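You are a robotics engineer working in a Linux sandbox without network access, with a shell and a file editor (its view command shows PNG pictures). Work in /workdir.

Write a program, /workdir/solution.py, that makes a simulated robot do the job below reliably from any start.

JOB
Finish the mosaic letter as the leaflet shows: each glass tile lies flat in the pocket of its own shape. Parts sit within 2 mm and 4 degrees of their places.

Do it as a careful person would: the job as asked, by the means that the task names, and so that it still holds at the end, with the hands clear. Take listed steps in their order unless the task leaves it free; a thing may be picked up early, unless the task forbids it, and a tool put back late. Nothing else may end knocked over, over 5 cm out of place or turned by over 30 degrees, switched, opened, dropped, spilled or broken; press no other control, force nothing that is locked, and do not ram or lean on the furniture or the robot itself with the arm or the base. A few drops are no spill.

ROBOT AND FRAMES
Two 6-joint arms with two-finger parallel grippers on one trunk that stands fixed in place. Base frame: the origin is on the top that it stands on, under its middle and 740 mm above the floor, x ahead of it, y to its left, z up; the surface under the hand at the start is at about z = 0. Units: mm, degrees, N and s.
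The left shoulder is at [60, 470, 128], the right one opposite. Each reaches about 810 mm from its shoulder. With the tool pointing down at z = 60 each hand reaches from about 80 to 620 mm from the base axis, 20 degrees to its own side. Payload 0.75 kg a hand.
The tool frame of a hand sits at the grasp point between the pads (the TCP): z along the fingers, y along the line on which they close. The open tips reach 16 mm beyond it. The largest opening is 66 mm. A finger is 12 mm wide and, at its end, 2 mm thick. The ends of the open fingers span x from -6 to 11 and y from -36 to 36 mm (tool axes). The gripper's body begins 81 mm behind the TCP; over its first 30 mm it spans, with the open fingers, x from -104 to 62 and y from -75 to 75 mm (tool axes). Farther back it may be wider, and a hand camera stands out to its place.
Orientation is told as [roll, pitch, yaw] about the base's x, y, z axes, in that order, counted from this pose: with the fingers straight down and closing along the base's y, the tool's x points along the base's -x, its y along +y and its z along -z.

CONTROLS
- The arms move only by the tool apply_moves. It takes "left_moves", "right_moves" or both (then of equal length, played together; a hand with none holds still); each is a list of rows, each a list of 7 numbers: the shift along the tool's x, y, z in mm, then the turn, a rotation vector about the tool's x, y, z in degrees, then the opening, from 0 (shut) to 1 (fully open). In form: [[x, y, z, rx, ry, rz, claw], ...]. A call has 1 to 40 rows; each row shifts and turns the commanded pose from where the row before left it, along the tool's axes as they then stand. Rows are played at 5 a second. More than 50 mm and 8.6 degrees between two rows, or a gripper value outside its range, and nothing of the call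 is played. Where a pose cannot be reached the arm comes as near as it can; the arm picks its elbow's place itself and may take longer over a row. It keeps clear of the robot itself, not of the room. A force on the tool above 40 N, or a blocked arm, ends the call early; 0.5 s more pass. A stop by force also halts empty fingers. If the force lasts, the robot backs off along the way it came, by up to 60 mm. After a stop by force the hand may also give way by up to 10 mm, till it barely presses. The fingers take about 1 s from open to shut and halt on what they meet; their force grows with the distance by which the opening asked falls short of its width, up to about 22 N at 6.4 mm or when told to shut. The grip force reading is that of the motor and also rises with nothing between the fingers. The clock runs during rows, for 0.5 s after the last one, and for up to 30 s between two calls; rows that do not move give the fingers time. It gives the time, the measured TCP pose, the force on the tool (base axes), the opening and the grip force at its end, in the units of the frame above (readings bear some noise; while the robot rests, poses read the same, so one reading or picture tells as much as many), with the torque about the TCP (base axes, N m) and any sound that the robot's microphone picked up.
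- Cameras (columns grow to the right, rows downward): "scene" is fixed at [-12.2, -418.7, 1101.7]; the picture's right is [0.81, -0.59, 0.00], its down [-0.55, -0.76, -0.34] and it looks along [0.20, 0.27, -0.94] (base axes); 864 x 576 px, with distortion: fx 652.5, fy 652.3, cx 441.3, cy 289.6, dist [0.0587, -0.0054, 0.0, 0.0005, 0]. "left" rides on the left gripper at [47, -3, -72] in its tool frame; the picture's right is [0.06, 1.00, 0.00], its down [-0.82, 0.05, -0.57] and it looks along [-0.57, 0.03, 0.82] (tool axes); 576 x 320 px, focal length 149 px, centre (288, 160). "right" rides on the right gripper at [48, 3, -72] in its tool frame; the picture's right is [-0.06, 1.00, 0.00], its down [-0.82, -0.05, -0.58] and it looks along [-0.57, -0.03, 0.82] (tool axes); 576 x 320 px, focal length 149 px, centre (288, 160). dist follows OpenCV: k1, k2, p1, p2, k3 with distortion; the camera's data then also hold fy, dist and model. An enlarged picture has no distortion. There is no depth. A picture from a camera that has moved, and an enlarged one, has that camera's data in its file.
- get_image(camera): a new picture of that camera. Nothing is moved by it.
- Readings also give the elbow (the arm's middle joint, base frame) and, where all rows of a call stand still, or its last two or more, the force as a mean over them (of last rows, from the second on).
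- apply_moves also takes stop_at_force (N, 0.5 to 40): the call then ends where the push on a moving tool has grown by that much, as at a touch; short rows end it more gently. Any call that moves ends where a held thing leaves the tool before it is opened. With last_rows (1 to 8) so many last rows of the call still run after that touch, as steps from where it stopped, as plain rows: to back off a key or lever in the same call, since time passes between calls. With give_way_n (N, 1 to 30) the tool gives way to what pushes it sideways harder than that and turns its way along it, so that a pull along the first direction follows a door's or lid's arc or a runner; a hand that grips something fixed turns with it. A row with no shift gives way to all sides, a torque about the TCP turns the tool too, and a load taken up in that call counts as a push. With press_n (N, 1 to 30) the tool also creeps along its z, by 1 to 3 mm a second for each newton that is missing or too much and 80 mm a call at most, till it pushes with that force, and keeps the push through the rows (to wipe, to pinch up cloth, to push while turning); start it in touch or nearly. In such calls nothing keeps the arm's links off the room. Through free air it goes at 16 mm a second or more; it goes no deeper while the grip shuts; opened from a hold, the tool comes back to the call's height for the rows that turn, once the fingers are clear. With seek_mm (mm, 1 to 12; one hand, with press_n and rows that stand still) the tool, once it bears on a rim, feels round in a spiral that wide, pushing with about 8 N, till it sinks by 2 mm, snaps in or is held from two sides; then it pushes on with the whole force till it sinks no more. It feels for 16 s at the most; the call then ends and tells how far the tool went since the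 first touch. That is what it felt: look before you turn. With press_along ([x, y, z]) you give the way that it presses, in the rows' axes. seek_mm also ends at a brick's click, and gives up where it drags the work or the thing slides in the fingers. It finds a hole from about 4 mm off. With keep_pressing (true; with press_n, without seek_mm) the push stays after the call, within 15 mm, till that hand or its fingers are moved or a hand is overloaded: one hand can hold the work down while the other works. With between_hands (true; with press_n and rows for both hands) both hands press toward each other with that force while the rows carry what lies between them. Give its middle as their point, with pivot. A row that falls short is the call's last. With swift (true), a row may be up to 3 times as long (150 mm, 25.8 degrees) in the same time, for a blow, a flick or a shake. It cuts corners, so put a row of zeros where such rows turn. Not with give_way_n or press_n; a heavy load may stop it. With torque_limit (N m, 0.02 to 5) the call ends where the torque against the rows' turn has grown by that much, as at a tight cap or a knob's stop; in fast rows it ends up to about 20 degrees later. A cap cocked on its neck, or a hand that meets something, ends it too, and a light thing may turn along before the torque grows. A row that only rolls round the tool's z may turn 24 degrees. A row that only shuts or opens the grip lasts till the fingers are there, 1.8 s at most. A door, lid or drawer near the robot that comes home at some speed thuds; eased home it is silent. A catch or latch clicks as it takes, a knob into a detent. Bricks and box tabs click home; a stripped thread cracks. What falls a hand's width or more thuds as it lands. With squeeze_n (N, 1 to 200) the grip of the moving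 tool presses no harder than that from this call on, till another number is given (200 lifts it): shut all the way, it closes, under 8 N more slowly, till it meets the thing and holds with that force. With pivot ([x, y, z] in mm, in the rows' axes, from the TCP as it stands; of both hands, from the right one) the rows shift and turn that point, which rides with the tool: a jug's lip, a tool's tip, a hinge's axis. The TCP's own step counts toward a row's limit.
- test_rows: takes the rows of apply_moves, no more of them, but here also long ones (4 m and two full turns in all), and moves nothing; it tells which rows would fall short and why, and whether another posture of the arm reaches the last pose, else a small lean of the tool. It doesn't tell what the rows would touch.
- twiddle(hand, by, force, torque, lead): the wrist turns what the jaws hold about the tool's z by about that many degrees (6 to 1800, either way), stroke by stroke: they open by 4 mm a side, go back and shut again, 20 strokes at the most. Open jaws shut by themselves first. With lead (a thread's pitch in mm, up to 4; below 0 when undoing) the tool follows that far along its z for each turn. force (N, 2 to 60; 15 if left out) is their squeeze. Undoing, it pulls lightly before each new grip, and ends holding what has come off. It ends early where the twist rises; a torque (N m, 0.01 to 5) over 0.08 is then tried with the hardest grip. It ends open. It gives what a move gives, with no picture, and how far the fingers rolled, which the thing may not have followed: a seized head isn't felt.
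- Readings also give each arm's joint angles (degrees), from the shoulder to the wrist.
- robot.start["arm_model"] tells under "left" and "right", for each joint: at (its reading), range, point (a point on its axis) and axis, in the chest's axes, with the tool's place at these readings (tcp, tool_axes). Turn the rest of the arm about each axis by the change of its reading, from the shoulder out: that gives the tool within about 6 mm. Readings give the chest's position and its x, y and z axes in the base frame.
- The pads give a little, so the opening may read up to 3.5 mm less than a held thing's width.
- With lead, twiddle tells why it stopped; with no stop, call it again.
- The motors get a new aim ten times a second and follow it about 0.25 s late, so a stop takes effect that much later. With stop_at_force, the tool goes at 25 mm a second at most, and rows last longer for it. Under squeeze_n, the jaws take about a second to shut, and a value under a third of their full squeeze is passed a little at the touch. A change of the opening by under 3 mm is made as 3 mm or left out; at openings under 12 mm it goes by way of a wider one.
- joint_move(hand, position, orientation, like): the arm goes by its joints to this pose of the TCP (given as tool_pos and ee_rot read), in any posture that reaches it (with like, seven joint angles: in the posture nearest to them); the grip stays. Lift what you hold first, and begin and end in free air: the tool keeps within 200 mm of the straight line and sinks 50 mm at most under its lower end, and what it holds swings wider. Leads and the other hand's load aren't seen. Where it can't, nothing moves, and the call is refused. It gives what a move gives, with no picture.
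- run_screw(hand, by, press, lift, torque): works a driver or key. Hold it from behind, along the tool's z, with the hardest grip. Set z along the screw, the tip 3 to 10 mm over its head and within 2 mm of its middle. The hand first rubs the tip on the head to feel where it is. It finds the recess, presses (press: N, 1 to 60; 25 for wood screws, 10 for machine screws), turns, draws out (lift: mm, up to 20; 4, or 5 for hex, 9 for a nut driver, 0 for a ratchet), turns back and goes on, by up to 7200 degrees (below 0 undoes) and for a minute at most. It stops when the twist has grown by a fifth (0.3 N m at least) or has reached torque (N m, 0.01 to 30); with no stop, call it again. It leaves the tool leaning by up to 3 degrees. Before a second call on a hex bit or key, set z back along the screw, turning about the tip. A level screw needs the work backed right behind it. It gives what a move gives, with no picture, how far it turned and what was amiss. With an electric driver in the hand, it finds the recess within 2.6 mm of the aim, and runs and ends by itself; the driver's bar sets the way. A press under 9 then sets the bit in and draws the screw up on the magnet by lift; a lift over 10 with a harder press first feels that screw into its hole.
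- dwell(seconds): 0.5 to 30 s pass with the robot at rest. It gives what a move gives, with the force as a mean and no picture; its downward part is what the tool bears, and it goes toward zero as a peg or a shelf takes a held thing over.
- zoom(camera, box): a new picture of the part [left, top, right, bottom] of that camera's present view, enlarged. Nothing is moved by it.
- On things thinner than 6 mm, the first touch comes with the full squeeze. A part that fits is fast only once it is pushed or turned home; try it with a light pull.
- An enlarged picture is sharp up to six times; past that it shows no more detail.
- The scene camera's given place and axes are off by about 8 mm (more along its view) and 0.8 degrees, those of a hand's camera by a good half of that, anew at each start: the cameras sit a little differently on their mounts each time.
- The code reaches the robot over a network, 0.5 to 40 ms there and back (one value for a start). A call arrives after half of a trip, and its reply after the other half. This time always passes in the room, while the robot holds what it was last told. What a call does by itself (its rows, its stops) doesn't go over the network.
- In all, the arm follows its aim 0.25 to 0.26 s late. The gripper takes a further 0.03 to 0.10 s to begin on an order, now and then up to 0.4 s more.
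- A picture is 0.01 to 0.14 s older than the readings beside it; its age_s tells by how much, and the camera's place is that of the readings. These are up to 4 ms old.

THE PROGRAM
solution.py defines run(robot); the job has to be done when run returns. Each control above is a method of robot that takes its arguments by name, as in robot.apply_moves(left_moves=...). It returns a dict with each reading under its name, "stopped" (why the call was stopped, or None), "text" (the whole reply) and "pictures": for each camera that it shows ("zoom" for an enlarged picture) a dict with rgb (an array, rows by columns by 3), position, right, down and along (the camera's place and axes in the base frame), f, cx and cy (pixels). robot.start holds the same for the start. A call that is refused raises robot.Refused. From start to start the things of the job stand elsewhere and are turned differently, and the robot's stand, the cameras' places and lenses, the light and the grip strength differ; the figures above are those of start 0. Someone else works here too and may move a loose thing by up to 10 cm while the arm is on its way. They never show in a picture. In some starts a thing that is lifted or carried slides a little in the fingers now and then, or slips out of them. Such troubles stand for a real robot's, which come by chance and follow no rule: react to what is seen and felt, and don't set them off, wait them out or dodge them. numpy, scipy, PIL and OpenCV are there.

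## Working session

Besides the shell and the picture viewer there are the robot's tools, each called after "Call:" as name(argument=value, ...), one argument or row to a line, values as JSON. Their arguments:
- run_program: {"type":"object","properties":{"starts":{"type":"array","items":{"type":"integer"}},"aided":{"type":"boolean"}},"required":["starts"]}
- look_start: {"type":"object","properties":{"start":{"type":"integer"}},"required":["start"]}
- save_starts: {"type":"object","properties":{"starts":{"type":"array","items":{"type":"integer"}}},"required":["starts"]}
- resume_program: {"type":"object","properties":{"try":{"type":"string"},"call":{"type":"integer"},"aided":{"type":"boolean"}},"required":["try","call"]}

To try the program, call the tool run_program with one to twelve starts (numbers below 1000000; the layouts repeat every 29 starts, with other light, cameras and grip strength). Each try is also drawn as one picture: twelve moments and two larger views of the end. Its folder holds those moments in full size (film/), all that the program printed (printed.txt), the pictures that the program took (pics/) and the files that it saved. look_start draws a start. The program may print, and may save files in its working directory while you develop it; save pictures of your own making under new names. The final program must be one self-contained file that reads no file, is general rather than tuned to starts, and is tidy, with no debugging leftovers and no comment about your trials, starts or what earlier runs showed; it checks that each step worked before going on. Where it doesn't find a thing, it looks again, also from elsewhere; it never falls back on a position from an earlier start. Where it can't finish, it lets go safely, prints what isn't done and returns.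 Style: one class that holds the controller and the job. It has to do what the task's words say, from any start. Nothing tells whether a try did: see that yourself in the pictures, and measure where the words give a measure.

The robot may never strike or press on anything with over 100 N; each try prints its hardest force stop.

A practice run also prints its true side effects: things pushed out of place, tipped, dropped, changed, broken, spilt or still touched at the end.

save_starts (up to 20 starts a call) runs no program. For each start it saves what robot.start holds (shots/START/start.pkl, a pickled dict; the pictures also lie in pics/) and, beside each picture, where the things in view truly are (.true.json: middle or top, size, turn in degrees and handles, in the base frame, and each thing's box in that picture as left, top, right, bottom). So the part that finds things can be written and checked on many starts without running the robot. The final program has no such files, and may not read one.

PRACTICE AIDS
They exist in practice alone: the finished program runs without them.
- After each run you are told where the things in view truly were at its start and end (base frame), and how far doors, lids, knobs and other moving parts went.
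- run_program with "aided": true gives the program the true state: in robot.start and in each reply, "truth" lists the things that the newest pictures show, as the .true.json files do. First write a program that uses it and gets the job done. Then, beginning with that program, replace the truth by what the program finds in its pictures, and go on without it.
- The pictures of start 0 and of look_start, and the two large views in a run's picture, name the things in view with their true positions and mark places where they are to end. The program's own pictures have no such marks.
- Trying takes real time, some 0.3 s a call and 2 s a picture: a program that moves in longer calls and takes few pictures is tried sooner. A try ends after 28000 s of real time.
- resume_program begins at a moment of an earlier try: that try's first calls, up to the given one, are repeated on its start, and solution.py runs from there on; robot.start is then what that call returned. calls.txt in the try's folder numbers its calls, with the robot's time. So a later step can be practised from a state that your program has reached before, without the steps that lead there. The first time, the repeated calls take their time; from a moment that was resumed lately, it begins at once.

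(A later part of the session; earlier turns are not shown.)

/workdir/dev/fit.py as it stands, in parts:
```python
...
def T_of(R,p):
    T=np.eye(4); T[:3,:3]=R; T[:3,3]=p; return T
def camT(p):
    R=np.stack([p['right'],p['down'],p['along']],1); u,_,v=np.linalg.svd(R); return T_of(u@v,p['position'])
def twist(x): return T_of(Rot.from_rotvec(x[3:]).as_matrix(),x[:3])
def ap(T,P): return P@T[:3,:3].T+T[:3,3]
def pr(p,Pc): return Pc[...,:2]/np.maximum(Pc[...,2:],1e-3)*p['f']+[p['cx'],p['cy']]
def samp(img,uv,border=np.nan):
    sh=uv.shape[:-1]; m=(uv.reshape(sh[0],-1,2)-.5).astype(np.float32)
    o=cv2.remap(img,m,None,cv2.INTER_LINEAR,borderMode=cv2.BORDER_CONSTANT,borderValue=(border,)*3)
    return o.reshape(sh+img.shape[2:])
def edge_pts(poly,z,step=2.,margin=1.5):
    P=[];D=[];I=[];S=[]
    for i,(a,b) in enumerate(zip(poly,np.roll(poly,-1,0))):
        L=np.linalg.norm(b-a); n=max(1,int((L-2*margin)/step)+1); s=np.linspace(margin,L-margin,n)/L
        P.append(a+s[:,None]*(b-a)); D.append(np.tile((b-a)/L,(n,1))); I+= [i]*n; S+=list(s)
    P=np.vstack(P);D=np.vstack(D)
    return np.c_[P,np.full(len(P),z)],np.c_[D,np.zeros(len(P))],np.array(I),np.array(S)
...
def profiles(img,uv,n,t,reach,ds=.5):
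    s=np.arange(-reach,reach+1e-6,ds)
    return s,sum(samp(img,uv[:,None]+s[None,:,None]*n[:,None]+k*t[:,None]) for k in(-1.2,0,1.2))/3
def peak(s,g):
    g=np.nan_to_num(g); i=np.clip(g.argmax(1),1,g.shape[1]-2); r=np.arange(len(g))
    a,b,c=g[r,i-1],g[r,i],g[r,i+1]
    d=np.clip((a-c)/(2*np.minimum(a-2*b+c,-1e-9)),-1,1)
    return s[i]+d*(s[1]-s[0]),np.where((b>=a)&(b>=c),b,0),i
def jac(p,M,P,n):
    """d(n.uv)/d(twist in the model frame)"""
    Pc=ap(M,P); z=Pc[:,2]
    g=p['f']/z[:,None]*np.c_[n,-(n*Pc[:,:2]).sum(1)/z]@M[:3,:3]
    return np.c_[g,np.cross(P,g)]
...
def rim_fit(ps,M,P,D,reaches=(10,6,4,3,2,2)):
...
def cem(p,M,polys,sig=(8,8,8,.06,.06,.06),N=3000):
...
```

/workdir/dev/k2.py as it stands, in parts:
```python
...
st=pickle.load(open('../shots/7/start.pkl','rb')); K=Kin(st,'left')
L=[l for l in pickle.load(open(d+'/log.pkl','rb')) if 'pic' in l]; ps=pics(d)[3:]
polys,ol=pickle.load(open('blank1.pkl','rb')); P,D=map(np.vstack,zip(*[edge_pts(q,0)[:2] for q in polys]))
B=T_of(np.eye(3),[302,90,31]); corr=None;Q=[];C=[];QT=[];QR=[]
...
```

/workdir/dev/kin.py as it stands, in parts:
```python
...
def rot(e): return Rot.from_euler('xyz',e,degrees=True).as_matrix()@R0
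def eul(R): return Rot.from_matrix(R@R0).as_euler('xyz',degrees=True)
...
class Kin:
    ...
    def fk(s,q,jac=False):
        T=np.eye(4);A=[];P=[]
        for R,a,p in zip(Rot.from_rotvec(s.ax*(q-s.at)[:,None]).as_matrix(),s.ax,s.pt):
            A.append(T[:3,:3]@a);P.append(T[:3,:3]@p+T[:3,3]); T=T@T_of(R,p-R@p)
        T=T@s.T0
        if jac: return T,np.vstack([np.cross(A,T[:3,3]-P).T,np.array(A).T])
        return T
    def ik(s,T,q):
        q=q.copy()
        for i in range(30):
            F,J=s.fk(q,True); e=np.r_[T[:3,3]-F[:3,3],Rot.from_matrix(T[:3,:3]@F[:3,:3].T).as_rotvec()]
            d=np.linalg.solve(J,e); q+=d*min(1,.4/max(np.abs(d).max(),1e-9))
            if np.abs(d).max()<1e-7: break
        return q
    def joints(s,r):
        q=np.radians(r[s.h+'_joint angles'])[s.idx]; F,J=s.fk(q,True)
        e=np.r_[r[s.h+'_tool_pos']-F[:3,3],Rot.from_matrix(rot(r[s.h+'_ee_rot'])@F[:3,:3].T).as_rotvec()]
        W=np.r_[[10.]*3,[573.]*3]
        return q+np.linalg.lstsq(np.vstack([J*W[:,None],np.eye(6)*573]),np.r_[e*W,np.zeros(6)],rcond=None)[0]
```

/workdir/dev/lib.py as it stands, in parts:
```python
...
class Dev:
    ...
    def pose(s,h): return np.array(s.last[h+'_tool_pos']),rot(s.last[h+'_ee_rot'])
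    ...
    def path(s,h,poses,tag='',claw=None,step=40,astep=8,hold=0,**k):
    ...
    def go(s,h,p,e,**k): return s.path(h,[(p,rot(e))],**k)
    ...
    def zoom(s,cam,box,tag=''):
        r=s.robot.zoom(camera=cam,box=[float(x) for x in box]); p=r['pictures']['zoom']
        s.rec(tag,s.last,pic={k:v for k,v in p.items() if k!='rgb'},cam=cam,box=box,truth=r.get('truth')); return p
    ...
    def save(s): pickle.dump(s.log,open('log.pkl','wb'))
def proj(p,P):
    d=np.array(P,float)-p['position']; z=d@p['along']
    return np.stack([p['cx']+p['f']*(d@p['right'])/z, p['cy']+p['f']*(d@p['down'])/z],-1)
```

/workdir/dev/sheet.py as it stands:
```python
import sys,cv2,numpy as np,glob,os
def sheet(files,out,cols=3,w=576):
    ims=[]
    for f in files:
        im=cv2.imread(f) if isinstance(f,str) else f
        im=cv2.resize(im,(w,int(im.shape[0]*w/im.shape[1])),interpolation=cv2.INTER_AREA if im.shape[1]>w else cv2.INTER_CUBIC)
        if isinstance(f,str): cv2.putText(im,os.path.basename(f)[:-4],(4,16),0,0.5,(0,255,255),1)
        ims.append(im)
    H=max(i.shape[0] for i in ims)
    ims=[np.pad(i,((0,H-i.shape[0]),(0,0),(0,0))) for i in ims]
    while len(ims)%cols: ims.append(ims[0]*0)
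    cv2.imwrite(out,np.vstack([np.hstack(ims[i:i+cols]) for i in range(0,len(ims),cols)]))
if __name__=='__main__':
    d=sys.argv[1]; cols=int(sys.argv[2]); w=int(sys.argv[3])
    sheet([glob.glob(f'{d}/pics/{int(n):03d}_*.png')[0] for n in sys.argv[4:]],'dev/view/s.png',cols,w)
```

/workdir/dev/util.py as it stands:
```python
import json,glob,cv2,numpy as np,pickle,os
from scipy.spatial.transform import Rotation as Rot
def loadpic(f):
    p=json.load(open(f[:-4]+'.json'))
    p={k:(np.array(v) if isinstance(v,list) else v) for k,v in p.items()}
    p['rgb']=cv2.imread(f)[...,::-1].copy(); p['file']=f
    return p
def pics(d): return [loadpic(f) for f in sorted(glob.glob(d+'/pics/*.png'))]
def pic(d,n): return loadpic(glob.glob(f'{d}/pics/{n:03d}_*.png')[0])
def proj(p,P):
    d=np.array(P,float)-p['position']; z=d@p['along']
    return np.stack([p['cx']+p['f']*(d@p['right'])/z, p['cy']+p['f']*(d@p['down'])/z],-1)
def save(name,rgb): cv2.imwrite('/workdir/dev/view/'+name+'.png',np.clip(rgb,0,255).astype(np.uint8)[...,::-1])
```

View /workdir/dev/view/s.png

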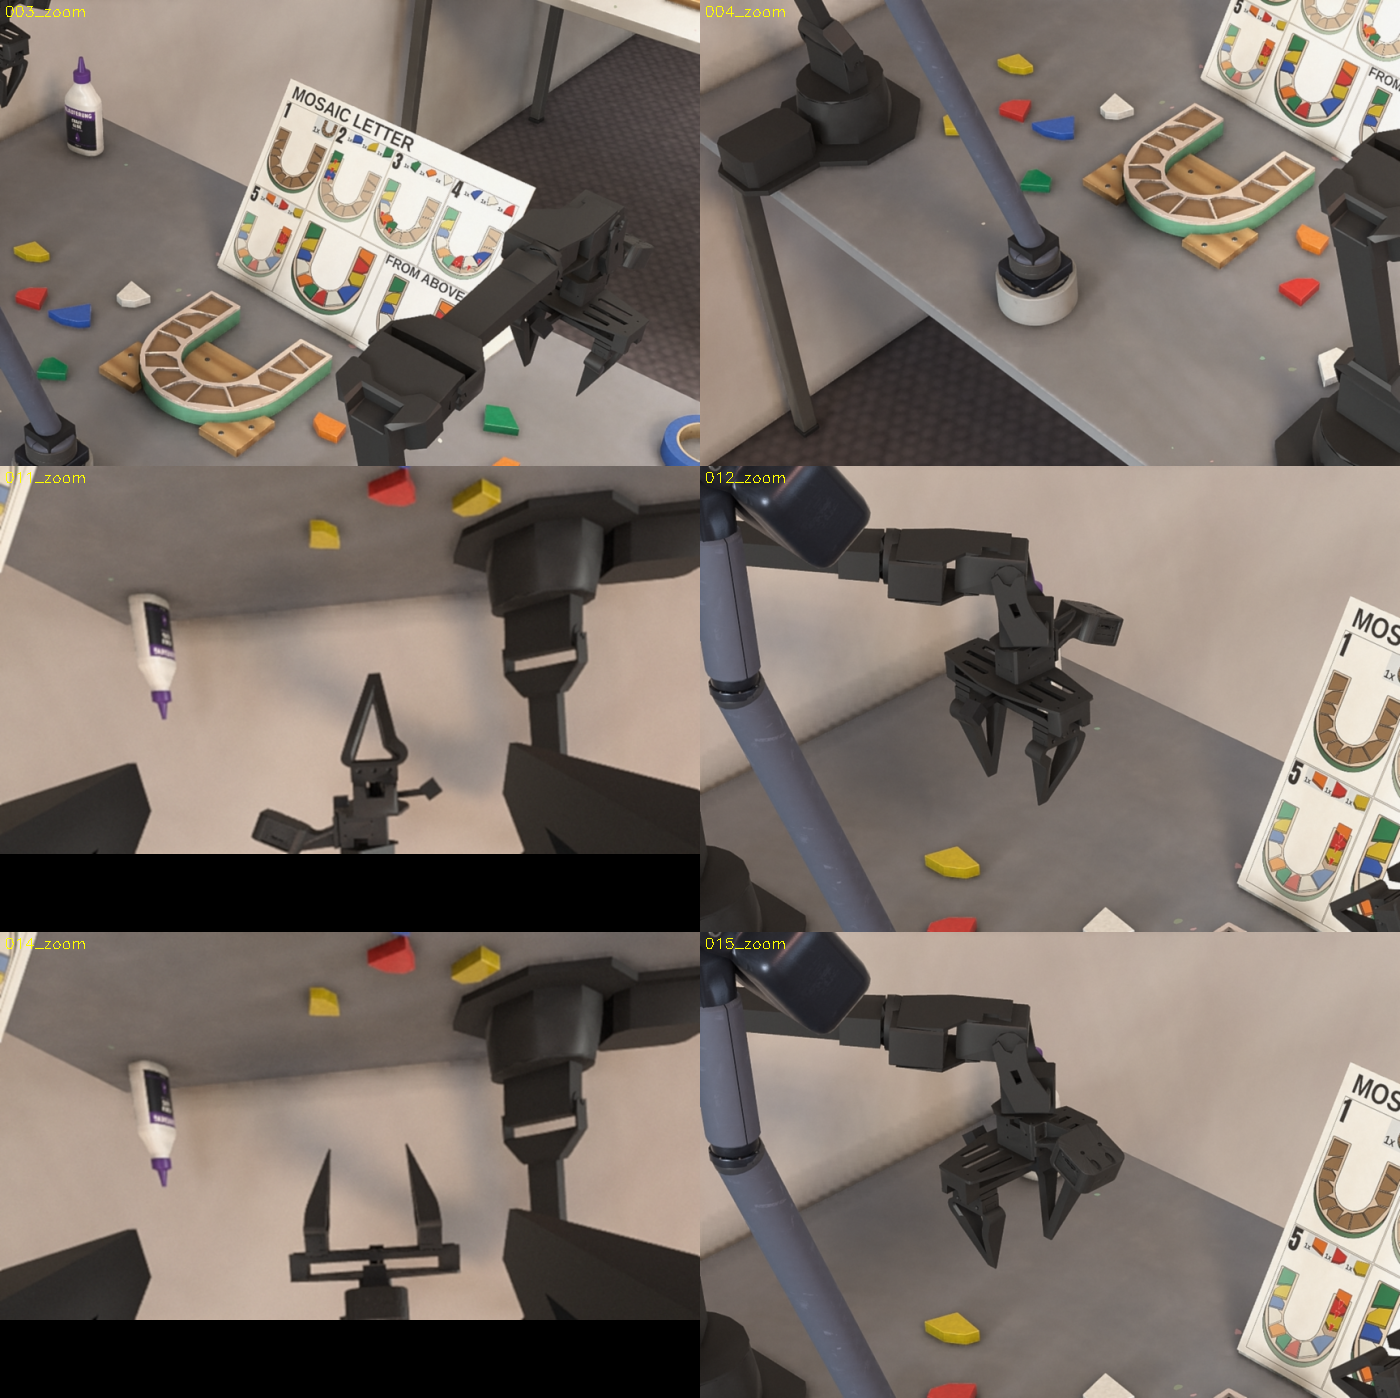

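```bash
cd /workdir/dev; cat > g1.py <<'EOF'
from fit import *
from sheet import sheet
polys,ol=pickle.load(open('blank1.pkl','rb'))
P,D=map(np.vstack,zip(*[edge_pts(q,0)[:2] for q in polys]))
def refine(p,c):
    p['img']=p['rgb'].astype(np.float32); B=T_of(np.eye(3),[c[0],c[1],31])
    M,sc=cem(p,np.linalg.inv(camT(p))@B,polys,sig=(15,15,10,.01,.01,.015)); M,*r=rim_fit([p],M,P,D,(3,2,2)); print(r); return M@np.linalg.inv(B)
def draw(im,p,W,Q,col=(255,0,0),closed=True):
    cv2.polylines(im,[(pr(p,ap(W,np.array(Q,float)))*16).astype(np.int32)-8],closed,col,1,cv2.LINE_AA,4)
def model(im,p,W,b,l,yaw):
    L=T_of(Rot.from_euler('z',yaw+90,degrees=True).as_matrix(),[l[0],l[1],0])
    draw(im,p,W,ap(L,np.array([[-96.5,-210,0],[-96.5,210,0],[37,210,265],[37,-210,265.]])))
    draw(im,p,W,ap(L,np.array([[-96.5,-210,0],[-96.5,210,0],[96.5,210,0],[96.5,-210,0.]])),(0,255,0))
    a=np.linspace(0,6.3,30)
    for z in(0,45): draw(im,p,W,np.c_[45*np.cos(a),45*np.sin(a),a*0+z])
    for z in(100,200,300,400): draw(im,p,W,np.c_[20*np.cos(a)-(z-90)*.4,20*np.sin(a),a*0+z])
    for x0,x1,y0,y1 in[(-116,-38,54,119),(-116,-38,-119,-54),(-55,26,-53,53)]:
        for z in(0,12): draw(im,p,W,np.array([[x0,y0,z],[x1,y0,z],[x1,y1,z],[x0,y1,z]])+[*b,0],(0,0,255))
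ims=[]
p=pic('../runs/009_start6',3); W=refine(p,(302,-10)); 
for n in(3,4):
    p=pic('../runs/009_start6',n); im=p['rgb'].copy(); model(im,p,W,(302,-10),(577,-54),-92); ims.append(im[...,::-1].copy())
p=pic('../runs/004_start2',2); W=refine(p,(302,90))
for n in(1,2):
    p=pic('../runs/004_start2',n); im=p['rgb'].copy(); model(im,p,W,(302,90),(570,91),-88); ims.append(im[...,::-1].copy())
sheet(ims,'view/s.png',2,864)
EOF
python3 g1.py
```

```text
[np.int64(619), 650, np.float64(0.10657914548363867)]
[np.int64(805), 827, np.float64(0.10355319747991931)]
```

View /workdir/dev/view/s.png

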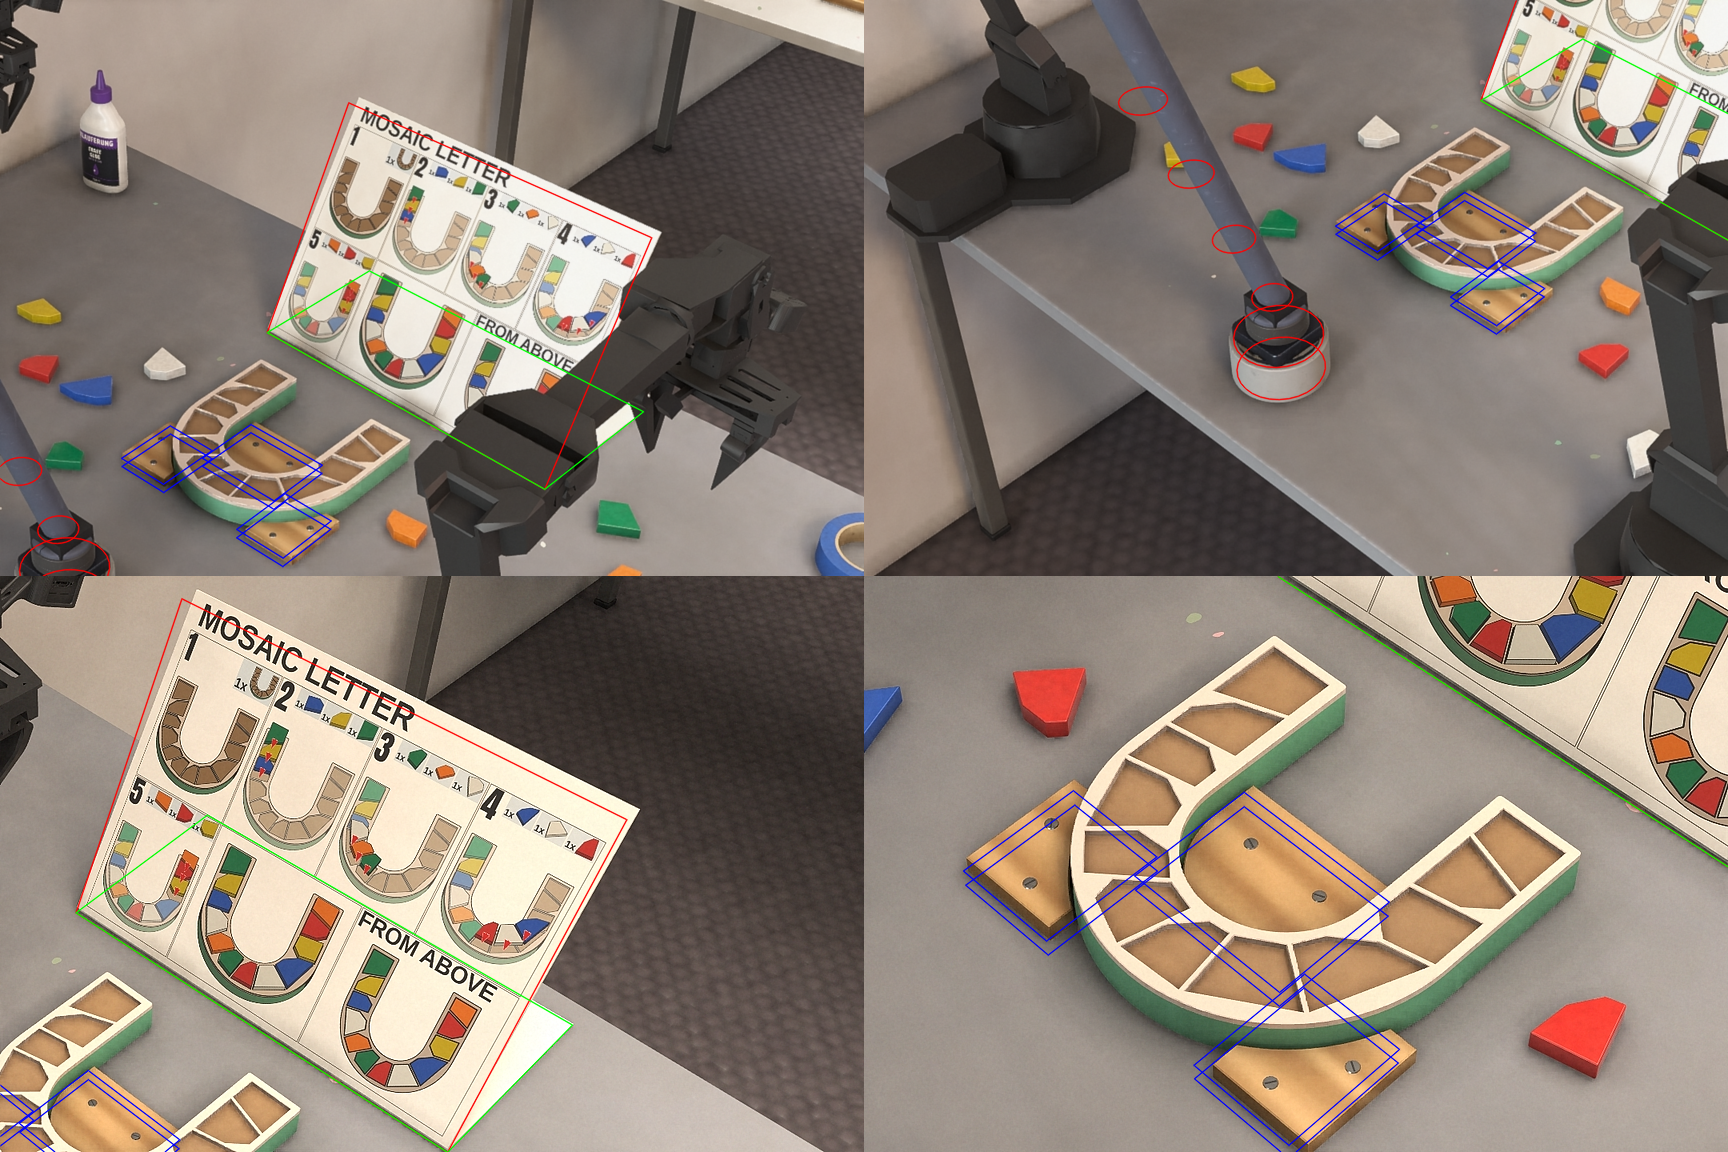

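```bash
cd /workdir/dev; cat > f1.py <<'EOF'
from fit import *
from kin import rot
from scipy.optimize import least_squares
def lines(o,g):
    """silhouette segments of both fingers; g: dx_near, dy_near, dx_far, thick, x0,x1"""
    S=[]
    for sg in(1,-1):
        y=o/2
        a=np.array([6,sg*(y+g[3]),16]); b=np.array([6,sg*y,16]); c=np.array([-g[4],sg*y,16])
        S+=[(a+np.array([g[0],sg*g[1],-1])*22,a),(b,c),(c,c+np.array([-g[2],0,-1])*22)]
    return S
def pts(o,g):
    P=[];D=[]
    for k,(a,b) in enumerate(lines(o,g)):
        s=np.linspace(.1,.9,12)[:,None]; P.append(a+s*(b-a)); D.append(np.tile((b-a)/np.linalg.norm(b-a),(12,1)))
    return np.vstack(P),np.vstack(D)
G=[]
for d in('../runs/008_start12','../runs/008_start3'):
    L=[l for l in pickle.load(open(d+'/log.pkl','rb')) if 'pic' in l]; F=pics(d)[3:]
    for h in('left','right'):
        g=[]
        for l,p in zip(L,F):
            if l['tag']=='finger' and l['cam']==h:
                p['o']=l[h+'_opening']; p['img']=np.log(p['rgb'].astype(np.float32).mean(2)+15); g.append(p)
                M=np.linalg.inv(camT(p))@T_of(rot(l[h+'_ee_rot']),l[h+'_tool_pos'])
        G.append([g,M])
g=np.array([.3,.35,.27,2,6.])
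def frame(p,M,P,D,sgn):
    uv=pr(p,ap(M,P)); t=pr(p,ap(M,P+D))-uv; t/=np.linalg.norm(t,axis=1,keepdims=True); return uv,np.c_[t[:,1],-t[:,0]]*sgn[:,None],t
sgn=np.repeat([-1,1],36)
X=[]
for ps,M in G:
    grid=np.stack(np.meshgrid(*[np.arange(-10,10.1,.7)]*3),-1).reshape(-1,3); sc=0
    for p in ps:
        P,D=pts(p['o'],g); uv,n,t=frame(p,M,P,D,sgn); U=pr(p,ap(M,P)+(grid@M[:3,:3].T)[:,None])
        sc=sc+np.clip(np.nan_to_num(samp(p['img'],U+5*n)-samp(p['img'],U-5*n)),-.6,.6).mean(1)
    X.append(np.r_[grid[sc.argmax()],0,0,0]); print(X[-1].round(1),sc.max()/3,[p['o'] for p in ps])
X=np.array(X)
for reach in(12,8,5,3,2):
    obs=[]
    for i,(ps,M) in enumerate(G):
        for p in ps:
            P,D=pts(p['o'],g); uv,n,t=frame(p,M@twist(X[i]),P,D,sgn); s,pf=profiles(np.exp(p['img']),uv,n,t,reach+1)
            off,st,_=peak(s[1:-1],pf[:,2:]-pf[:,:-2]); ok=st>6; obs.append((i,p,ok,n,uv+n*off[:,None]))
    def res(x):
        XX=x[5:].reshape(-1,6)
        return np.concatenate([((pr(p,ap(G[i][1]@twist(XX[i]),pts(p['o'],x[:5])[0]))-m)*n).sum(1)[ok] for i,p,ok,n,m in obs]+[XX[:,3:].ravel()/.005,XX[:,:3].ravel()/4])
    o=least_squares(res,np.r_[g,X.ravel()],loss='soft_l1',f_scale=.3); g=o.x[:5]; X=o.x[5:].reshape(-1,6)
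    print(np.median(np.abs(o.fun)),np.percentile(np.abs(o.fun),90),g.round(3))
for x,(ps,M) in zip(X,G): print((np.linalg.inv(M@twist(x))[:3,3]-np.linalg.inv(M)[:3,3]).round(2),np.degrees(x[3:]).round(2),x[:3].round(2))
EOF
python3 f1.py
```

```text
[-0.9 -2.3  0.5  0.   0.   0. ] 0.38526547 [40.0, 12.9, 65.9]
[ 2.6  4.7 -1.6  0.   0.   0. ] 0.38128892 [40.0, 12.9, 65.9]
[ 1.9  5.4 -0.9  0.   0.   0. ] 0.39947152 [40.0, 13.0, 65.9]
[-0.9  3.3 -5.8  0.   0.   0. ] 0.3849257 [40.0, 13.0, 65.5]
0.3298332334617325 3.6574956269653014 [0.206 0.455 0.091 1.36  3.489]
0.23079647265145764 2.2103130069062655 [0.199 0.452 0.126 1.312 4.151]
0.22820144360460554 1.9850079326357197 [0.198 0.455 0.135 1.296 4.139]
0.21281470042656128 1.3527179735920232 [0.197 0.457 0.137 1.294 4.135]
0.2070749799371114 0.9970342235701722 [0.196 0.458 0.137 1.3   4.141]
[ 1.04  3.25 -2.89] [-0.85  0.01  0.63] [-1.01 -2.69  2.92]
[-2.93 -6.28 -0.4 ] [0.62 0.03 0.61] [2.93 5.02 0.46]
[-2.67 -5.24  0.6 ] [-0.48  0.11  0.16] [ 2.79  5.71 -0.59]
[ 0.05 -3.02  5.  ] [ 0.32 -0.13 -0.33] [-0.2   2.92 -5.11]
```

```bash
cd /workdir/dev; cat > f2.py <<'EOF'
exec(open('f1.py').read())
from sheet import sheet
ims=[]
for i in(0,3):
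  ps,M=G[i]
  for p in ps:
    im=cv2.resize(p['rgb'],None,fx=2,fy=2,interpolation=cv2.INTER_CUBIC); im=(255*(im/255.)**.6).astype(np.uint8)
    for a,b in lines(p['o'],g): cv2.polylines(im,[(pr(p,ap(M@twist(X[i]),np.array([a,b])))*32).astype(np.int32)-8],False,(255,0,0),1,cv2.LINE_AA,4)
    ims.append(im[60:500,:,::-1].copy())
sheet(ims[:2]+ims[3:4],'view/s.png',1,1152)
EOF
python3 f2.py >/dev/null
```

```text
(no output)
```

View /workdir/dev/view/s.png

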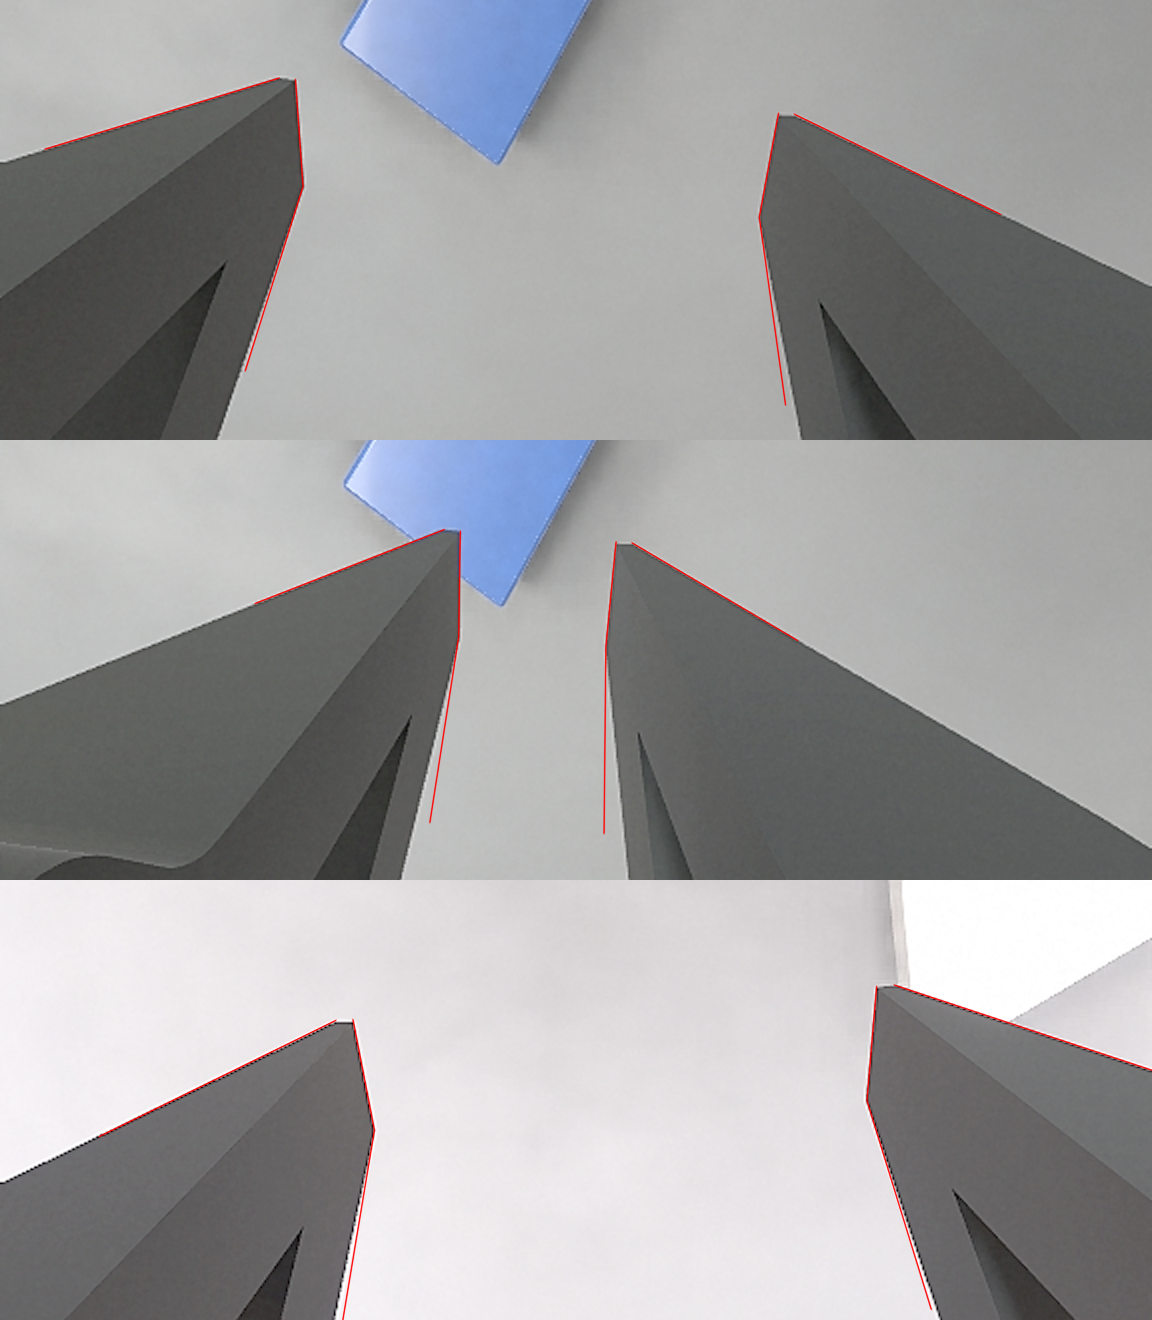

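```bash
cd /workdir/dev; python3 - <<'EOF'
s=open('f1.py').read()
s=s.replace("y=o/2\n","y=o/2+g[6]\n").replace("a=np.array([6,sg*(y+g[3]),16]); b=np.array([6,sg*y,16])","a=np.array([g[4],sg*(y+g[3]),16]); b=np.array([g[4],sg*y,16])").replace("np.array([-g[2],0,-1])","np.array([-g[2],sg*g[5],-1])")
s=s.replace("g=np.array([.3,.35,.27,2,6.])","g=np.array([.2,.45,.2,1.3,5.,.08,0])").replace("x[5:]","x[7:]").replace("x[:5]","x[:7]")
open('f1.py','w').write(s)
EOF
python3 f1.py
```

```text
[-0.9 -2.3  4.7  0.   0.   0. ] 0.5502539 [40.0, 12.9, 65.9]
[3.3 4.7 1.9 0.  0.  0. ] 0.57286984 [40.0, 12.9, 65.9]
[ 3.3  5.4 -0.2  0.   0.   0. ] 0.54798704 [40.0, 13.0, 65.9]
[ 0.5  2.6 -4.4  0.   0.   0. ] 0.5385546 [40.0, 13.0, 65.5]
0.22921260964986145 0.5059796980570994 [ 0.202  0.443  0.333  1.899  4.934  0.096 -0.09 ]
0.2164030281160917 0.4492889795262717 [ 0.197  0.454  0.355  1.679  5.003  0.1   -0.092]
0.21138511876936422 0.4653957369076485 [ 0.198  0.452  0.355  1.689  5.     0.1   -0.092]
0.21367643740203895 0.4610044364546938 [ 0.198  0.453  0.355  1.685  5.001  0.1   -0.091]
0.21186029655699257 0.4637959778944062 [ 0.197  0.454  0.355  1.677  5.003  0.1   -0.092]
[ 0.03  2.74 -2.59] [-0.62  0.01  0.76] [-0.01 -2.58  2.61]
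[-3.84 -5.82 -0.07] [0.4  0.09 0.5 ] [3.93 4.93 0.16]
[-3.74 -5.62  0.88] [-0.27  0.07  0.21] [ 3.8   5.8  -0.87]
[-1.   -2.58  5.29] [ 0.1  -0.17 -0.43] [ 0.81  2.81 -5.42]
```

```bash
cd /workdir; cat > dev/e5.py <<'EOF'
def run(robot):
    D=Dev(robot); B=np.array([t for t in robot.start['truth'] if t['name'].startswith('mosaic')][0]['centre']); B[2]=31
    X={h:np.linalg.inv(T_of(D.pose(h)[1],D.pose(h)[0]))@T_of(np.stack([robot.start['pictures'][h][k] for k in('right','down','along')],1),robot.start['pictures'][h]['position']) for h in('left','right')}
    D.go('right',[330,-470,260],[0,0,0]); D.go('left',[330,470,260],[0,0,0])
    for h in('left','right'):
        sg=1 if h=='left' else -1
        for c in (.5,1):
            D.go(h,[330,sg*470,260],[0,0,0],claw=c,hold=5); D.zoom(h,[208,110,368,199],'finger')
        for x,y,z,yaw in[(330,470,160,0),(330,470,160,-90),(500,450,160,-30),(420,300,140,0),(300,300,110,-140),(170,300,140,-60),(50,200,140,-20),(150,150,120,0),(150,0,120,0),(250,0,130,0),(250,0,130,80),(300,80,110,0),(300,80,110,-90),(300,80,110,-175),(250,100,200,0)]:
            D.path(h,[([x,y*sg,z],rot([0,0,(yaw*sg+eul(D.cmd[h][1])[2])/2])),([x,y*sg,z],rot([0,0,yaw*sg]))],hold=2)
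            C=T_of(D.pose(h)[1],D.pose(h)[0])@X[h]; p=dict(position=C[:3,3],right=C[:3,0],down=C[:3,1],along=C[:3,2],f=149.4,cx=288,cy=160)
            uv=proj(p,B+np.array([[a,b,0] for a in(-110,110) for b in(-110,110)])); c=(uv.max(0)+uv.min(0))/2; w=min(287,max(np.ptp(uv[:,0]),np.ptp(uv[:,1])*1.8)/2+15)
            u=np.clip(c[0],w,576-w); v=np.clip(c[1],w/1.8,320-w/1.8)
            D.zoom(h,[u-w,v-w/1.8,u+w,min(320,v+w/1.8)],'cal')
        D.go(h,[330,sg*470,260],[0,0,0])
    D.save()
EOF
cat dev/lib.py dev/kin.py dev/e5.py > solution.py
```

```text
(no output)
```

Call:
run_program(
  starts=[12,19,27],
  aided=true,
)

```text
start 12: the program ran to its end; ended at 106 s after 72 calls; force stops 0; side effects: none; picture: runs/010_start12/film.png
truly, at the start (base frame, mm): glass tile middle [249.0, -183.0, 7.0], turned -145.0 degrees; glass tile middle [160.0, 359.0, 7.0], turned -65.0 degrees; glass tile middle [99.0, -198.0, 7.0], turned -6.0 degrees; glass tile middle [291.0, 208.0, 7.0], turned 101.0 degrees; glass tile middle [300.0, -336.0, 7.0], turned 116.0 degrees; glass tile middle [130.0, 84.0, 7.0], turned 147.0 degrees; glass tile middle [186.0, -272.0, 7.0], turned -82.0 degrees; glass tile middle [459.0, -341.0, 7.0], turned -168.0 degrees; glass tile middle [371.0, 381.0, 7.0], turned 90.0 degrees; glass tile middle [288.0, 288.0, 7.0], turned 98.0 degrees; glass tile middle [151.0, 183.0, 7.0], turned -167.0 degrees; glass tile middle [130.0, -84.0, 7.0], turned -37.0 degrees; mosaic letter blank middle [302.0, -10.0, 16.0], turned -90.0 degrees; leaflet middle [567.0, 29.0, 133.0], turned -90.0 degrees
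truly, at the end (base frame, mm): glass tile middle [249.0, -183.0, 7.0], turned -145.0 degrees; glass tile middle [160.0, 359.0, 7.0], turned -65.0 degrees; glass tile middle [99.0, -198.0, 7.0], turned -6.0 degrees; glass tile middle [291.0, 208.0, 7.0], turned 101.0 degrees; glass tile middle [300.0, -336.0, 7.0], turned 116.0 degrees; glass tile middle [130.0, 84.0, 7.0], turned 147.0 degrees; glass tile middle [186.0, -272.0, 7.0], turned -82.0 degrees; glass tile middle [459.0, -341.0, 7.0], turned -168.0 degrees; glass tile middle [371.0, 381.0, 7.0], turned 90.0 degrees; glass tile middle [288.0, 288.0, 7.0], turned 98.0 degrees; glass tile middle [151.0, 183.0, 7.0], turned -167.0 degrees; glass tile middle [130.0, -84.0, 7.0], turned -37.0 degrees; glue bottle middle [600.0, 560.0, 88.0], turned -80.0 degrees; masking tape middle [600.0, -580.0, 13.0], turned -40.0 degrees

start 19: the program ran to its end; ended at 106 s after 72 calls; force stops 0; side effects: none; picture: runs/010_start19/film.png
truly, at the start (base frame, mm): glass tile middle [337.0, -182.0, 7.0], turned -159.0 degrees; glass tile middle [269.0, 385.0, 7.0], turned -70.0 degrees; glass tile middle [239.0, -186.0, 7.0], turned -142.0 degrees; glass tile middle [185.0, 235.0, 7.0], turned 132.0 degrees; glass tile middle [257.0, -395.0, 7.0], turned 141.0 degrees; glass tile middle [420.0, 191.0, 7.0], turned -139.0 degrees; glass tile middle [42.0, -268.0, 7.0], turned 3.0 degrees; glass tile middle [144.0, 58.0, 7.0], turned -1.0 degrees; glass tile middle [315.0, 259.0, 7.0], turned 97.0 degrees; glass tile middle [170.0, 342.0, 7.0], turned 173.0 degrees; glass tile middle [420.0, 277.0, 7.0], turned -52.0 degrees; glass tile middle [423.0, -306.0, 7.0], turned 101.0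 degrees; mosaic letter blank middle [302.0, -10.0, 16.0], turned -90.0 degrees; leaflet middle [574.0, 28.0, 133.0], turned -92.0 degrees
truly, at the end (base frame, mm): glass tile middle [337.0, -182.0, 7.0], turned -159.0 degrees; glass tile middle [269.0, 385.0, 7.0], turned -70.0 degrees; glass tile middle [239.0, -186.0, 7.0], turned -142.0 degrees; glass tile middle [185.0, 235.0, 7.0], turned 132.0 degrees; glass tile middle [257.0, -395.0, 7.0], turned 141.0 degrees; glass tile middle [420.0, 191.0, 7.0], turned -139.0 degrees; glass tile middle [42.0, -268.0, 7.0], turned 3.0 degrees; glass tile middle [144.0, 58.0, 7.0], turned -1.0 degrees; glass tile middle [315.0, 259.0, 7.0], turned 97.0 degrees; glass tile middle [170.0, 342.0, 7.0], turned 173.0 degrees; glass tile middle [420.0, 277.0, 7.0], turned -52.0 degrees; glass tile middle [423.0, -306.0, 7.0], turned 101.0 degrees; glue bottle middle [600.0, 560.0, 88.0], turned -80.0 degrees; masking tape middle [600.0, -580.0, 13.0], turned -40.0 degrees

start 27: the program ran to its end; ended at 106 s after 72 calls; force stops 0; side effects: none; picture: runs/010_start27/film.png
truly, at the start (base frame, mm): glass tile middle [341.0, -177.0, 7.0], turned -53.0 degrees; glass tile middle [293.0, 417.0, 7.0], turned 1.0 degrees; glass tile middle [274.0, -262.0, 7.0], turned -73.0 degrees; glass tile middle [134.0, 320.0, 7.0], turned 102.0 degrees; glass tile middle [426.0, -266.0, 7.0], turned 95.0 degrees; glass tile middle [190.0, 469.0, 7.0], turned -65.0 degrees; glass tile middle [184.0, -394.0, 7.0], turned 139.0 degrees; glass tile middle [238.0, -186.0, 7.0], turned -12.0 degrees; glass tile middle [373.0, 195.0, 7.0], turned -117.0 degrees; glass tile middle [380.0, 310.0, 7.0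], turned 85.0 degrees; glass tile middle [152.0, 140.0, 7.0], turned 16.0 degrees; glass tile middle [123.0, -192.0, 7.0], turned -9.0 degrees; mosaic letter blank middle [302.0, -10.0, 16.0], turned -90.0 degrees; leaflet middle [551.0, 68.0, 133.0], turned -88.0 degrees
truly, at the end (base frame, mm): glass tile middle [341.0, -177.0, 7.0], turned -53.0 degrees; glass tile middle [293.0, 417.0, 7.0], turned 1.0 degrees; glass tile middle [274.0, -262.0, 7.0], turned -73.0 degrees; glass tile middle [134.0, 320.0, 7.0], turned 102.0 degrees; glass tile middle [426.0, -266.0, 7.0], turned 95.0 degrees; glass tile middle [190.0, 469.0, 7.0], turned -65.0 degrees; glass tile middle [184.0, -394.0, 7.0], turned 139.0 degrees; glass tile middle [238.0, -186.0, 7.0], turned -12.0 degrees; glass tile middle [373.0, 195.0, 7.0], turned -117.0 degrees; glass tile middle [380.0, 310.0, 7.0], turned 85.0 degrees; glass tile middle [152.0, 140.0, 7.0], turned 16.0 degrees; glass tile middle [123.0, -192.0, 7.0], turned -9.0 degrees; glue bottle middle [600.0, 560.0, 88.0], turned -80.0 degrees; masking tape middle [600.0, -580.0, 13.0], turned -40.0 degrees
```

```bash
cd /workdir/dev; cat > c1.py <<'EOF'
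from fit import *
from kin import *
polys,ol=pickle.load(open('blank1.pkl','rb')); P,D=map(np.vstack,zip(*[edge_pts(q,0)[:2] for q in polys]))
src=open('f1.py').read(); ns={}; exec(src[:src.index('G=[]')],ns); exec(src[src.index('def frame'):src.index('X=[]')],ns)
g=np.array([.197,.454,.355,1.68,5.,.1,-.09])
def fingers(ps,M):
    pts,frame,sgn=ns['pts'],ns['frame'],ns['sgn']
    grid=np.stack(np.meshgrid(*[np.arange(-11,11.1,.8)]*3),-1).reshape(-1,3); sc=0
    for p in ps:
        p['g']=p['rgb'].astype(np.float32).mean(2); L=np.log(p['g']+15)
        P,D=pts(p['o'],g); uv,n,t=frame(p,M,P,D,sgn); U=pr(p,ap(M,P)+(grid@M[:3,:3].T)[:,None])
        sc=sc+np.clip(np.nan_to_num(samp(L,U+4*n)-samp(L,U-4*n)),-.6,.6).mean(1)
    X=np.r_[grid[sc.argmax()],0,0,0]
    for reach in(8,5,3,2):
        J=[];R=[]
        for p in ps:
            P,D=pts(p['o'],g); uv,n,t=frame(p,M@twist(X),P,D,sgn); s,pf=profiles(p['g'],uv,n,t,reach+1)
            off,st,_=peak(s[1:-1],pf[:,2:]-pf[:,:-2]); ok=st>6; J.append(jac(p,M@twist(X),P,n)[ok]);R.append(off[ok])
        J=np.vstack(J);R=np.concatenate(R);x=np.zeros(6);Pr=np.diag([1/16]*3+[1/.005**2]*3)
        for it in range(5):
            w=1/(1+((R-J@x)/(reach/(2+2*it)))**2); x=np.linalg.solve(J.T@(J*w[:,None])+Pr,J.T@(w*R)-Pr@X)
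        X=X+x
    return M@twist(X),X
B=T_of(np.eye(3),[302,-10,31]); out=[]
for s in(12,19,27):
    d=f'../runs/010_start{s}'; st=pickle.load(open(f'../shots/{s}/start.pkl','rb'))
    L=[l for l in pickle.load(open(d+'/log.pkl','rb')) if 'pic' in l]; F=pics(d)[3:]
    for h in('left','right'):
        K=Kin(st,h); ps=[]
        for l,p in zip(L,F):
            if l['tag']=='finger' and l['cam']==h: p['o']=l[h+'_opening']; ps.append(p); M0=np.linalg.inv(camT(p))@K.fk(K.joints(l))
        Mt,X=fingers(ps,M0); print(s,h,X[:3].round(1),np.degrees(X[3:]).round(2)); dq=np.zeros(6); rows=[]
        for l,p in list(zip(L,F))[::-1]:
            if l['tag']=='cal' and l['cam']==h:
                p['img']=p['rgb'].astype(np.float32); q=K.ik(camT(p)@M0,K.joints(l))
                M=Mt@np.linalg.inv(K.fk(q+dq))@B
                M,sc=cem(p,M,polys,sig=(5,5,5,.04,.04,.04) if not rows else (2,2,2,.015,.015,.015),N=1500); M,*r=rim_fit([p],M,P,D,(4,3,2,2))
                Tt=B@np.linalg.inv(M)@Mt; e=K.ik(Tt,q)-q
                if r[0]>.75*r[1] and r[0]>200: dq=e; rows.append((q,Tt,r[0],np.linalg.norm(M[:3,3])))
                if s!=27: print('  ',np.degrees(q).round(0),np.degrees(e).round(2),r[0],r[1])
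        out.append((s,h,rows))
pickle.dump(out,open('cal.pkl','wb'))
EOF
python3 c1.py | sed 's/  */ /g'
```

```text
12 left [-0. -2.5 2.4] [-0.54 0.02 0.76]
 [63. 12. 81. -0. 88. 62.] [ 0.07 -0.84 0.57 1.86 -0.76 2.99] 610 610
 [ 58. 23. 83. -0. 75. -116.] [-0.64 0.22 -0.93 1.62 -0.17 2.22] 483 495
 [ 59. 23. 83. -0. 76. -31.] [-0.61 -0.79 0.69 1.76 -0.66 2.19] 509 516
 [59. 23. 82. -0. 76. 58.] [ 0.01 -0.89 0.82 1.97 -0.87 2.79] 511 512
 [ 68. 31. 64. -0. 85. 148.] [ 0.01 0.17 -0.94 1.79 -0.48 2.9 ] 559 561
 [68. 31. 64. -0. 85. 68.] [-0.03 -0.94 0.94 1.99 -1.12 2.83] 575 581
 [79. 25. 76. -0. 79. 79.] [ 0.11 -0.69 0.27 1.98 -0.81 2.89] 691 694
 [ 75. -2. 113. -0. 69. 74.] [ 0.41 -0.62 0.01 1.97 -0.52 3.09] 323 326
 [ 93. -15. 123. -1. 72. 73.] [ 0.56 -0.6 -0.21 1.98 -0.53 3.27] 502 507
 [ 57. -28. 133. -0. 74. -3.] [-0.42 -1.17 0.23 1.85 0.14 2.4 ] 583 585
 [ 35. -7. 122. 0. 66. -105.] [-1.05 0.16 -0.45 1.6 -0.42 1.61] 147 150
 [25. 10. 95. 1. 76. 25.] [ 0.09 -0.77 0.64 1.28 -0.37 2.94] 66 75
 [ 2. 16. 81. 1. 83. -28.] [-1.97 0.17 3. 3.26 -2.21 1.21] 60 64
 [ -0. -16. 120. 1. 76. -90.] [-1.32 -0.22 0.03 1.27 -0.41 1.72] 479 502
 [ -1. -16. 119. 1. 76. -1.] [-2.82 0.05 0.15 2.24 1.12 0.58] 7 7
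12 right [4.1 5.2 0.1] [ 0.05 -0.02 0.22]
 [63. 12. 81. -0. 88. 63.] [-0.74 -2.08 2.01 5.42 -1.96 0.57] 628 659
 [ 59. 23. 83. -0. 75. -116.] [-1.73 -0.73 0.38 5.19 -0.77 -0.47] 542 557
 [ 59. 23. 82. -0. 76. -31.] [-1.75 -1.99 2.36 5.75 -1.73 -0.76] 706 728
 [59. 23. 82. -0. 76. 58.] [-0.96 -1.92 2.08 5.59 -1.96 0.11] 618 648
 [ 68. 31. 63. -0. 86. 148.] [-0.73 -1.1 0.85 4.9 -1.72 0.69] 745 759
 [68. 31. 63. -0. 86. 68.] [-0.83 -2.53 3.27 5.6 -2.95 0.37] 615 627
 [79. 25. 75. -1. 80. 79.] [-0.5 -1.9 2.03 5.4 -2.37 0.7 ] 734 745
 [ 75. -2. 113. -1. 69. 74.] [-0.16 -1.85 1.47 5.28 -1.99 0.92] 361 393
 [ 92. -15. 123. -1. 72. 72.] [ 0.57 -1.63 0.67 5.27 -1.37 1.8 ] 751 852
 [ 57. -27. 133. -0. 74. -3.] [-1.69 -2.59 1.19 5.75 -0.21 -0.62] 719 803
 [ 35. -7. 122. 0. 66. -105.] [-2.75 -0.81 0.39 5.27 -0.61 -1.67] 198 207
 [25. 11. 95. 1. 76. 25.] [-1.92 -3.08 4.1 5.94 -3.61 -0.68] 115 115
 [ 2. 16. 81. 1. 82. -28.] [-2.92 -2.15 2.74 5.7 -2.22 -1.81] 120 120
 [ -0. -16. 120. 1. 76. -90.] [-3.73 -0.42 0.13 5.19 -0.44 -2.5 ] 656 720
 [ -1. -16. 119. 1. 76. -1.] [-1.44 -7.25 9.85 7.36 -9.49 -1. ] 71 84
19 left [ 4.1 5.2 -2.5] [-0.01 -0.16 0.16]
 [63. 13. 81. -1. 88. 63.] [ 2.39 0.38 -0.11 -3.7 -0.59 -0.86] 583 590
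 [ 58. 23. 83. -1. 76. -116.] [ 1.95 1.05 -1.31 -4.44 -0.36 -1.17] 518 526
 [ 59. 23. 82. -1. 76. -31.] [ 1.79 0.53 -0.43 -4.26 -0.24 -1.37] 495 506
 [59. 24. 82. -0. 76. 59.] [ 2.2 0.24 0.06 -3.76 -0.61 -1.01] 453 462
 [ 68. 31. 63. -1. 86. 148.] [ 2.06 1.05 -1.12 -3.68 -0.9 -1.21] 544 563
 [68. 31. 63. -0. 85. 68.] [ 2.02 0.39 -0.01 -3.59 -0.86 -1.26] 574 592
 [79. 25. 75. -1. 80. 79.] [ 2.03 0.84 -0.62 -3.57 -0.58 -1.28] 743 749
 [ 74. -2. 113. -1. 69. 74.] [ 2.46 0.62 -0.26 -3.57 -0.76 -0.83] 271 276
 [ 93. -15. 123. -1. 72. 73.] [ 2.49 1.12 -0.54 -3.58 -0.81 -0.77] 517 535
 [ 58. -27. 133. -1. 74. -2.] [ 2.91 0.16 -0.06 -4.05 -0.18 -0.22] 587 594
 [ 35. -7. 122. -0. 66. -105.] [ 2.14 0.32 -0.35 -4.43 -0.72 -0.91] 206 229
 [25. 11. 95. 0. 76. 25.] [ 1.35 -1.33 2.86 -2.71 -2.87 -1.75] 55 55
 [ 2. 16. 81. 0. 83. -28.] [ 0.22 2.1 0.57 -1.9 -0.78 -3.21] 13 13
 [ -1. -16. 119. 0. 76. -91.] [ 1.73 -0.61 0.42 -4.22 -0.7 -1.33] 528 538
 [ -0. -16. 119. 0. 76. -0.] [ 4.2 4.92 -8.13 -5.92 4.52 -2.17] 10 12
19 right [ 1.6 -2.7 -5.7] [-0.25 0.06 0.02]
 [63. 12. 81. -0. 88. 62.] [ 2.01 0.5 -0.34 -3.2 -0.36 0.98] 679 721
 [ 59. 23. 82. -0. 75. -116.] [ 0.87 0.61 -0.71 -3.02 -0.28 -0.13] 505 516
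 [ 59. 23. 82. -0. 76. -31.] [ 1.26 -0.12 0.56 -3.21 -0.77 0.28] 653 678
 [59. 23. 82. -0. 76. 59.] [ 1.73 0.39 -0.24 -3.11 -0.35 0.72] 499 548
 [ 68. 31. 63. -0. 86. 148.] [ 1.41 1.6 -2.25 -3.07 0.43 0.37] 600 620
 [68. 31. 63. -1. 86. 68.] [ 1.66 0.73 -0.72 -3.12 -0.17 0.64] 551 577
 [79. 25. 75. -1. 80. 79.] [ 1.68 0.99 -1.06 -3.06 -0.04 0.68] 714 717
 [ 75. -2. 113. -1. 69. 74.] [ 2.1 0.58 -0.26 -3.12 -0.62 1.04] 364 378
 [ 92. -15. 123. -1. 72. 72.] [ 2.21 1.05 -0.59 -3.09 -0.51 1.25] 656 662
 [ 57. -27. 133. -0. 74. -3.] [ 2.27 -0.28 0.28 -3.27 -0.32 1.29] 791 818
 [ 35. -6. 121. 0. 66. -104.] [ 0.93 0.01 -0.03 -3.17 -0.59 0. ] 266 274
 [25. 11. 95. 1. 76. 24.] [ 1.99 -1.3 2.02 -3.31 -1.87 1.56] 103 103
 [ 2. 16. 81. 1. 83. -28.] [-1.1 5.11 -0.59 0.17 1.34 -1.31] 61 63
 [ -0. -16. 119. 1. 76. -90.] [ 0.66 -0.5 0.45 -3.03 -0.68 -0.35] 739 808
 [ -1. -16. 119. 1. 76. -1.] [-0.21 2.35 -4.11 -2.72 4.58 -1.51] 8 8
27 left [ 6.3 -6.2 1.3] [-0.29 0.09 0.27]
27 right [ 8.3 -1.2 -1.1] [-0.26 0.01 -0.16]
```

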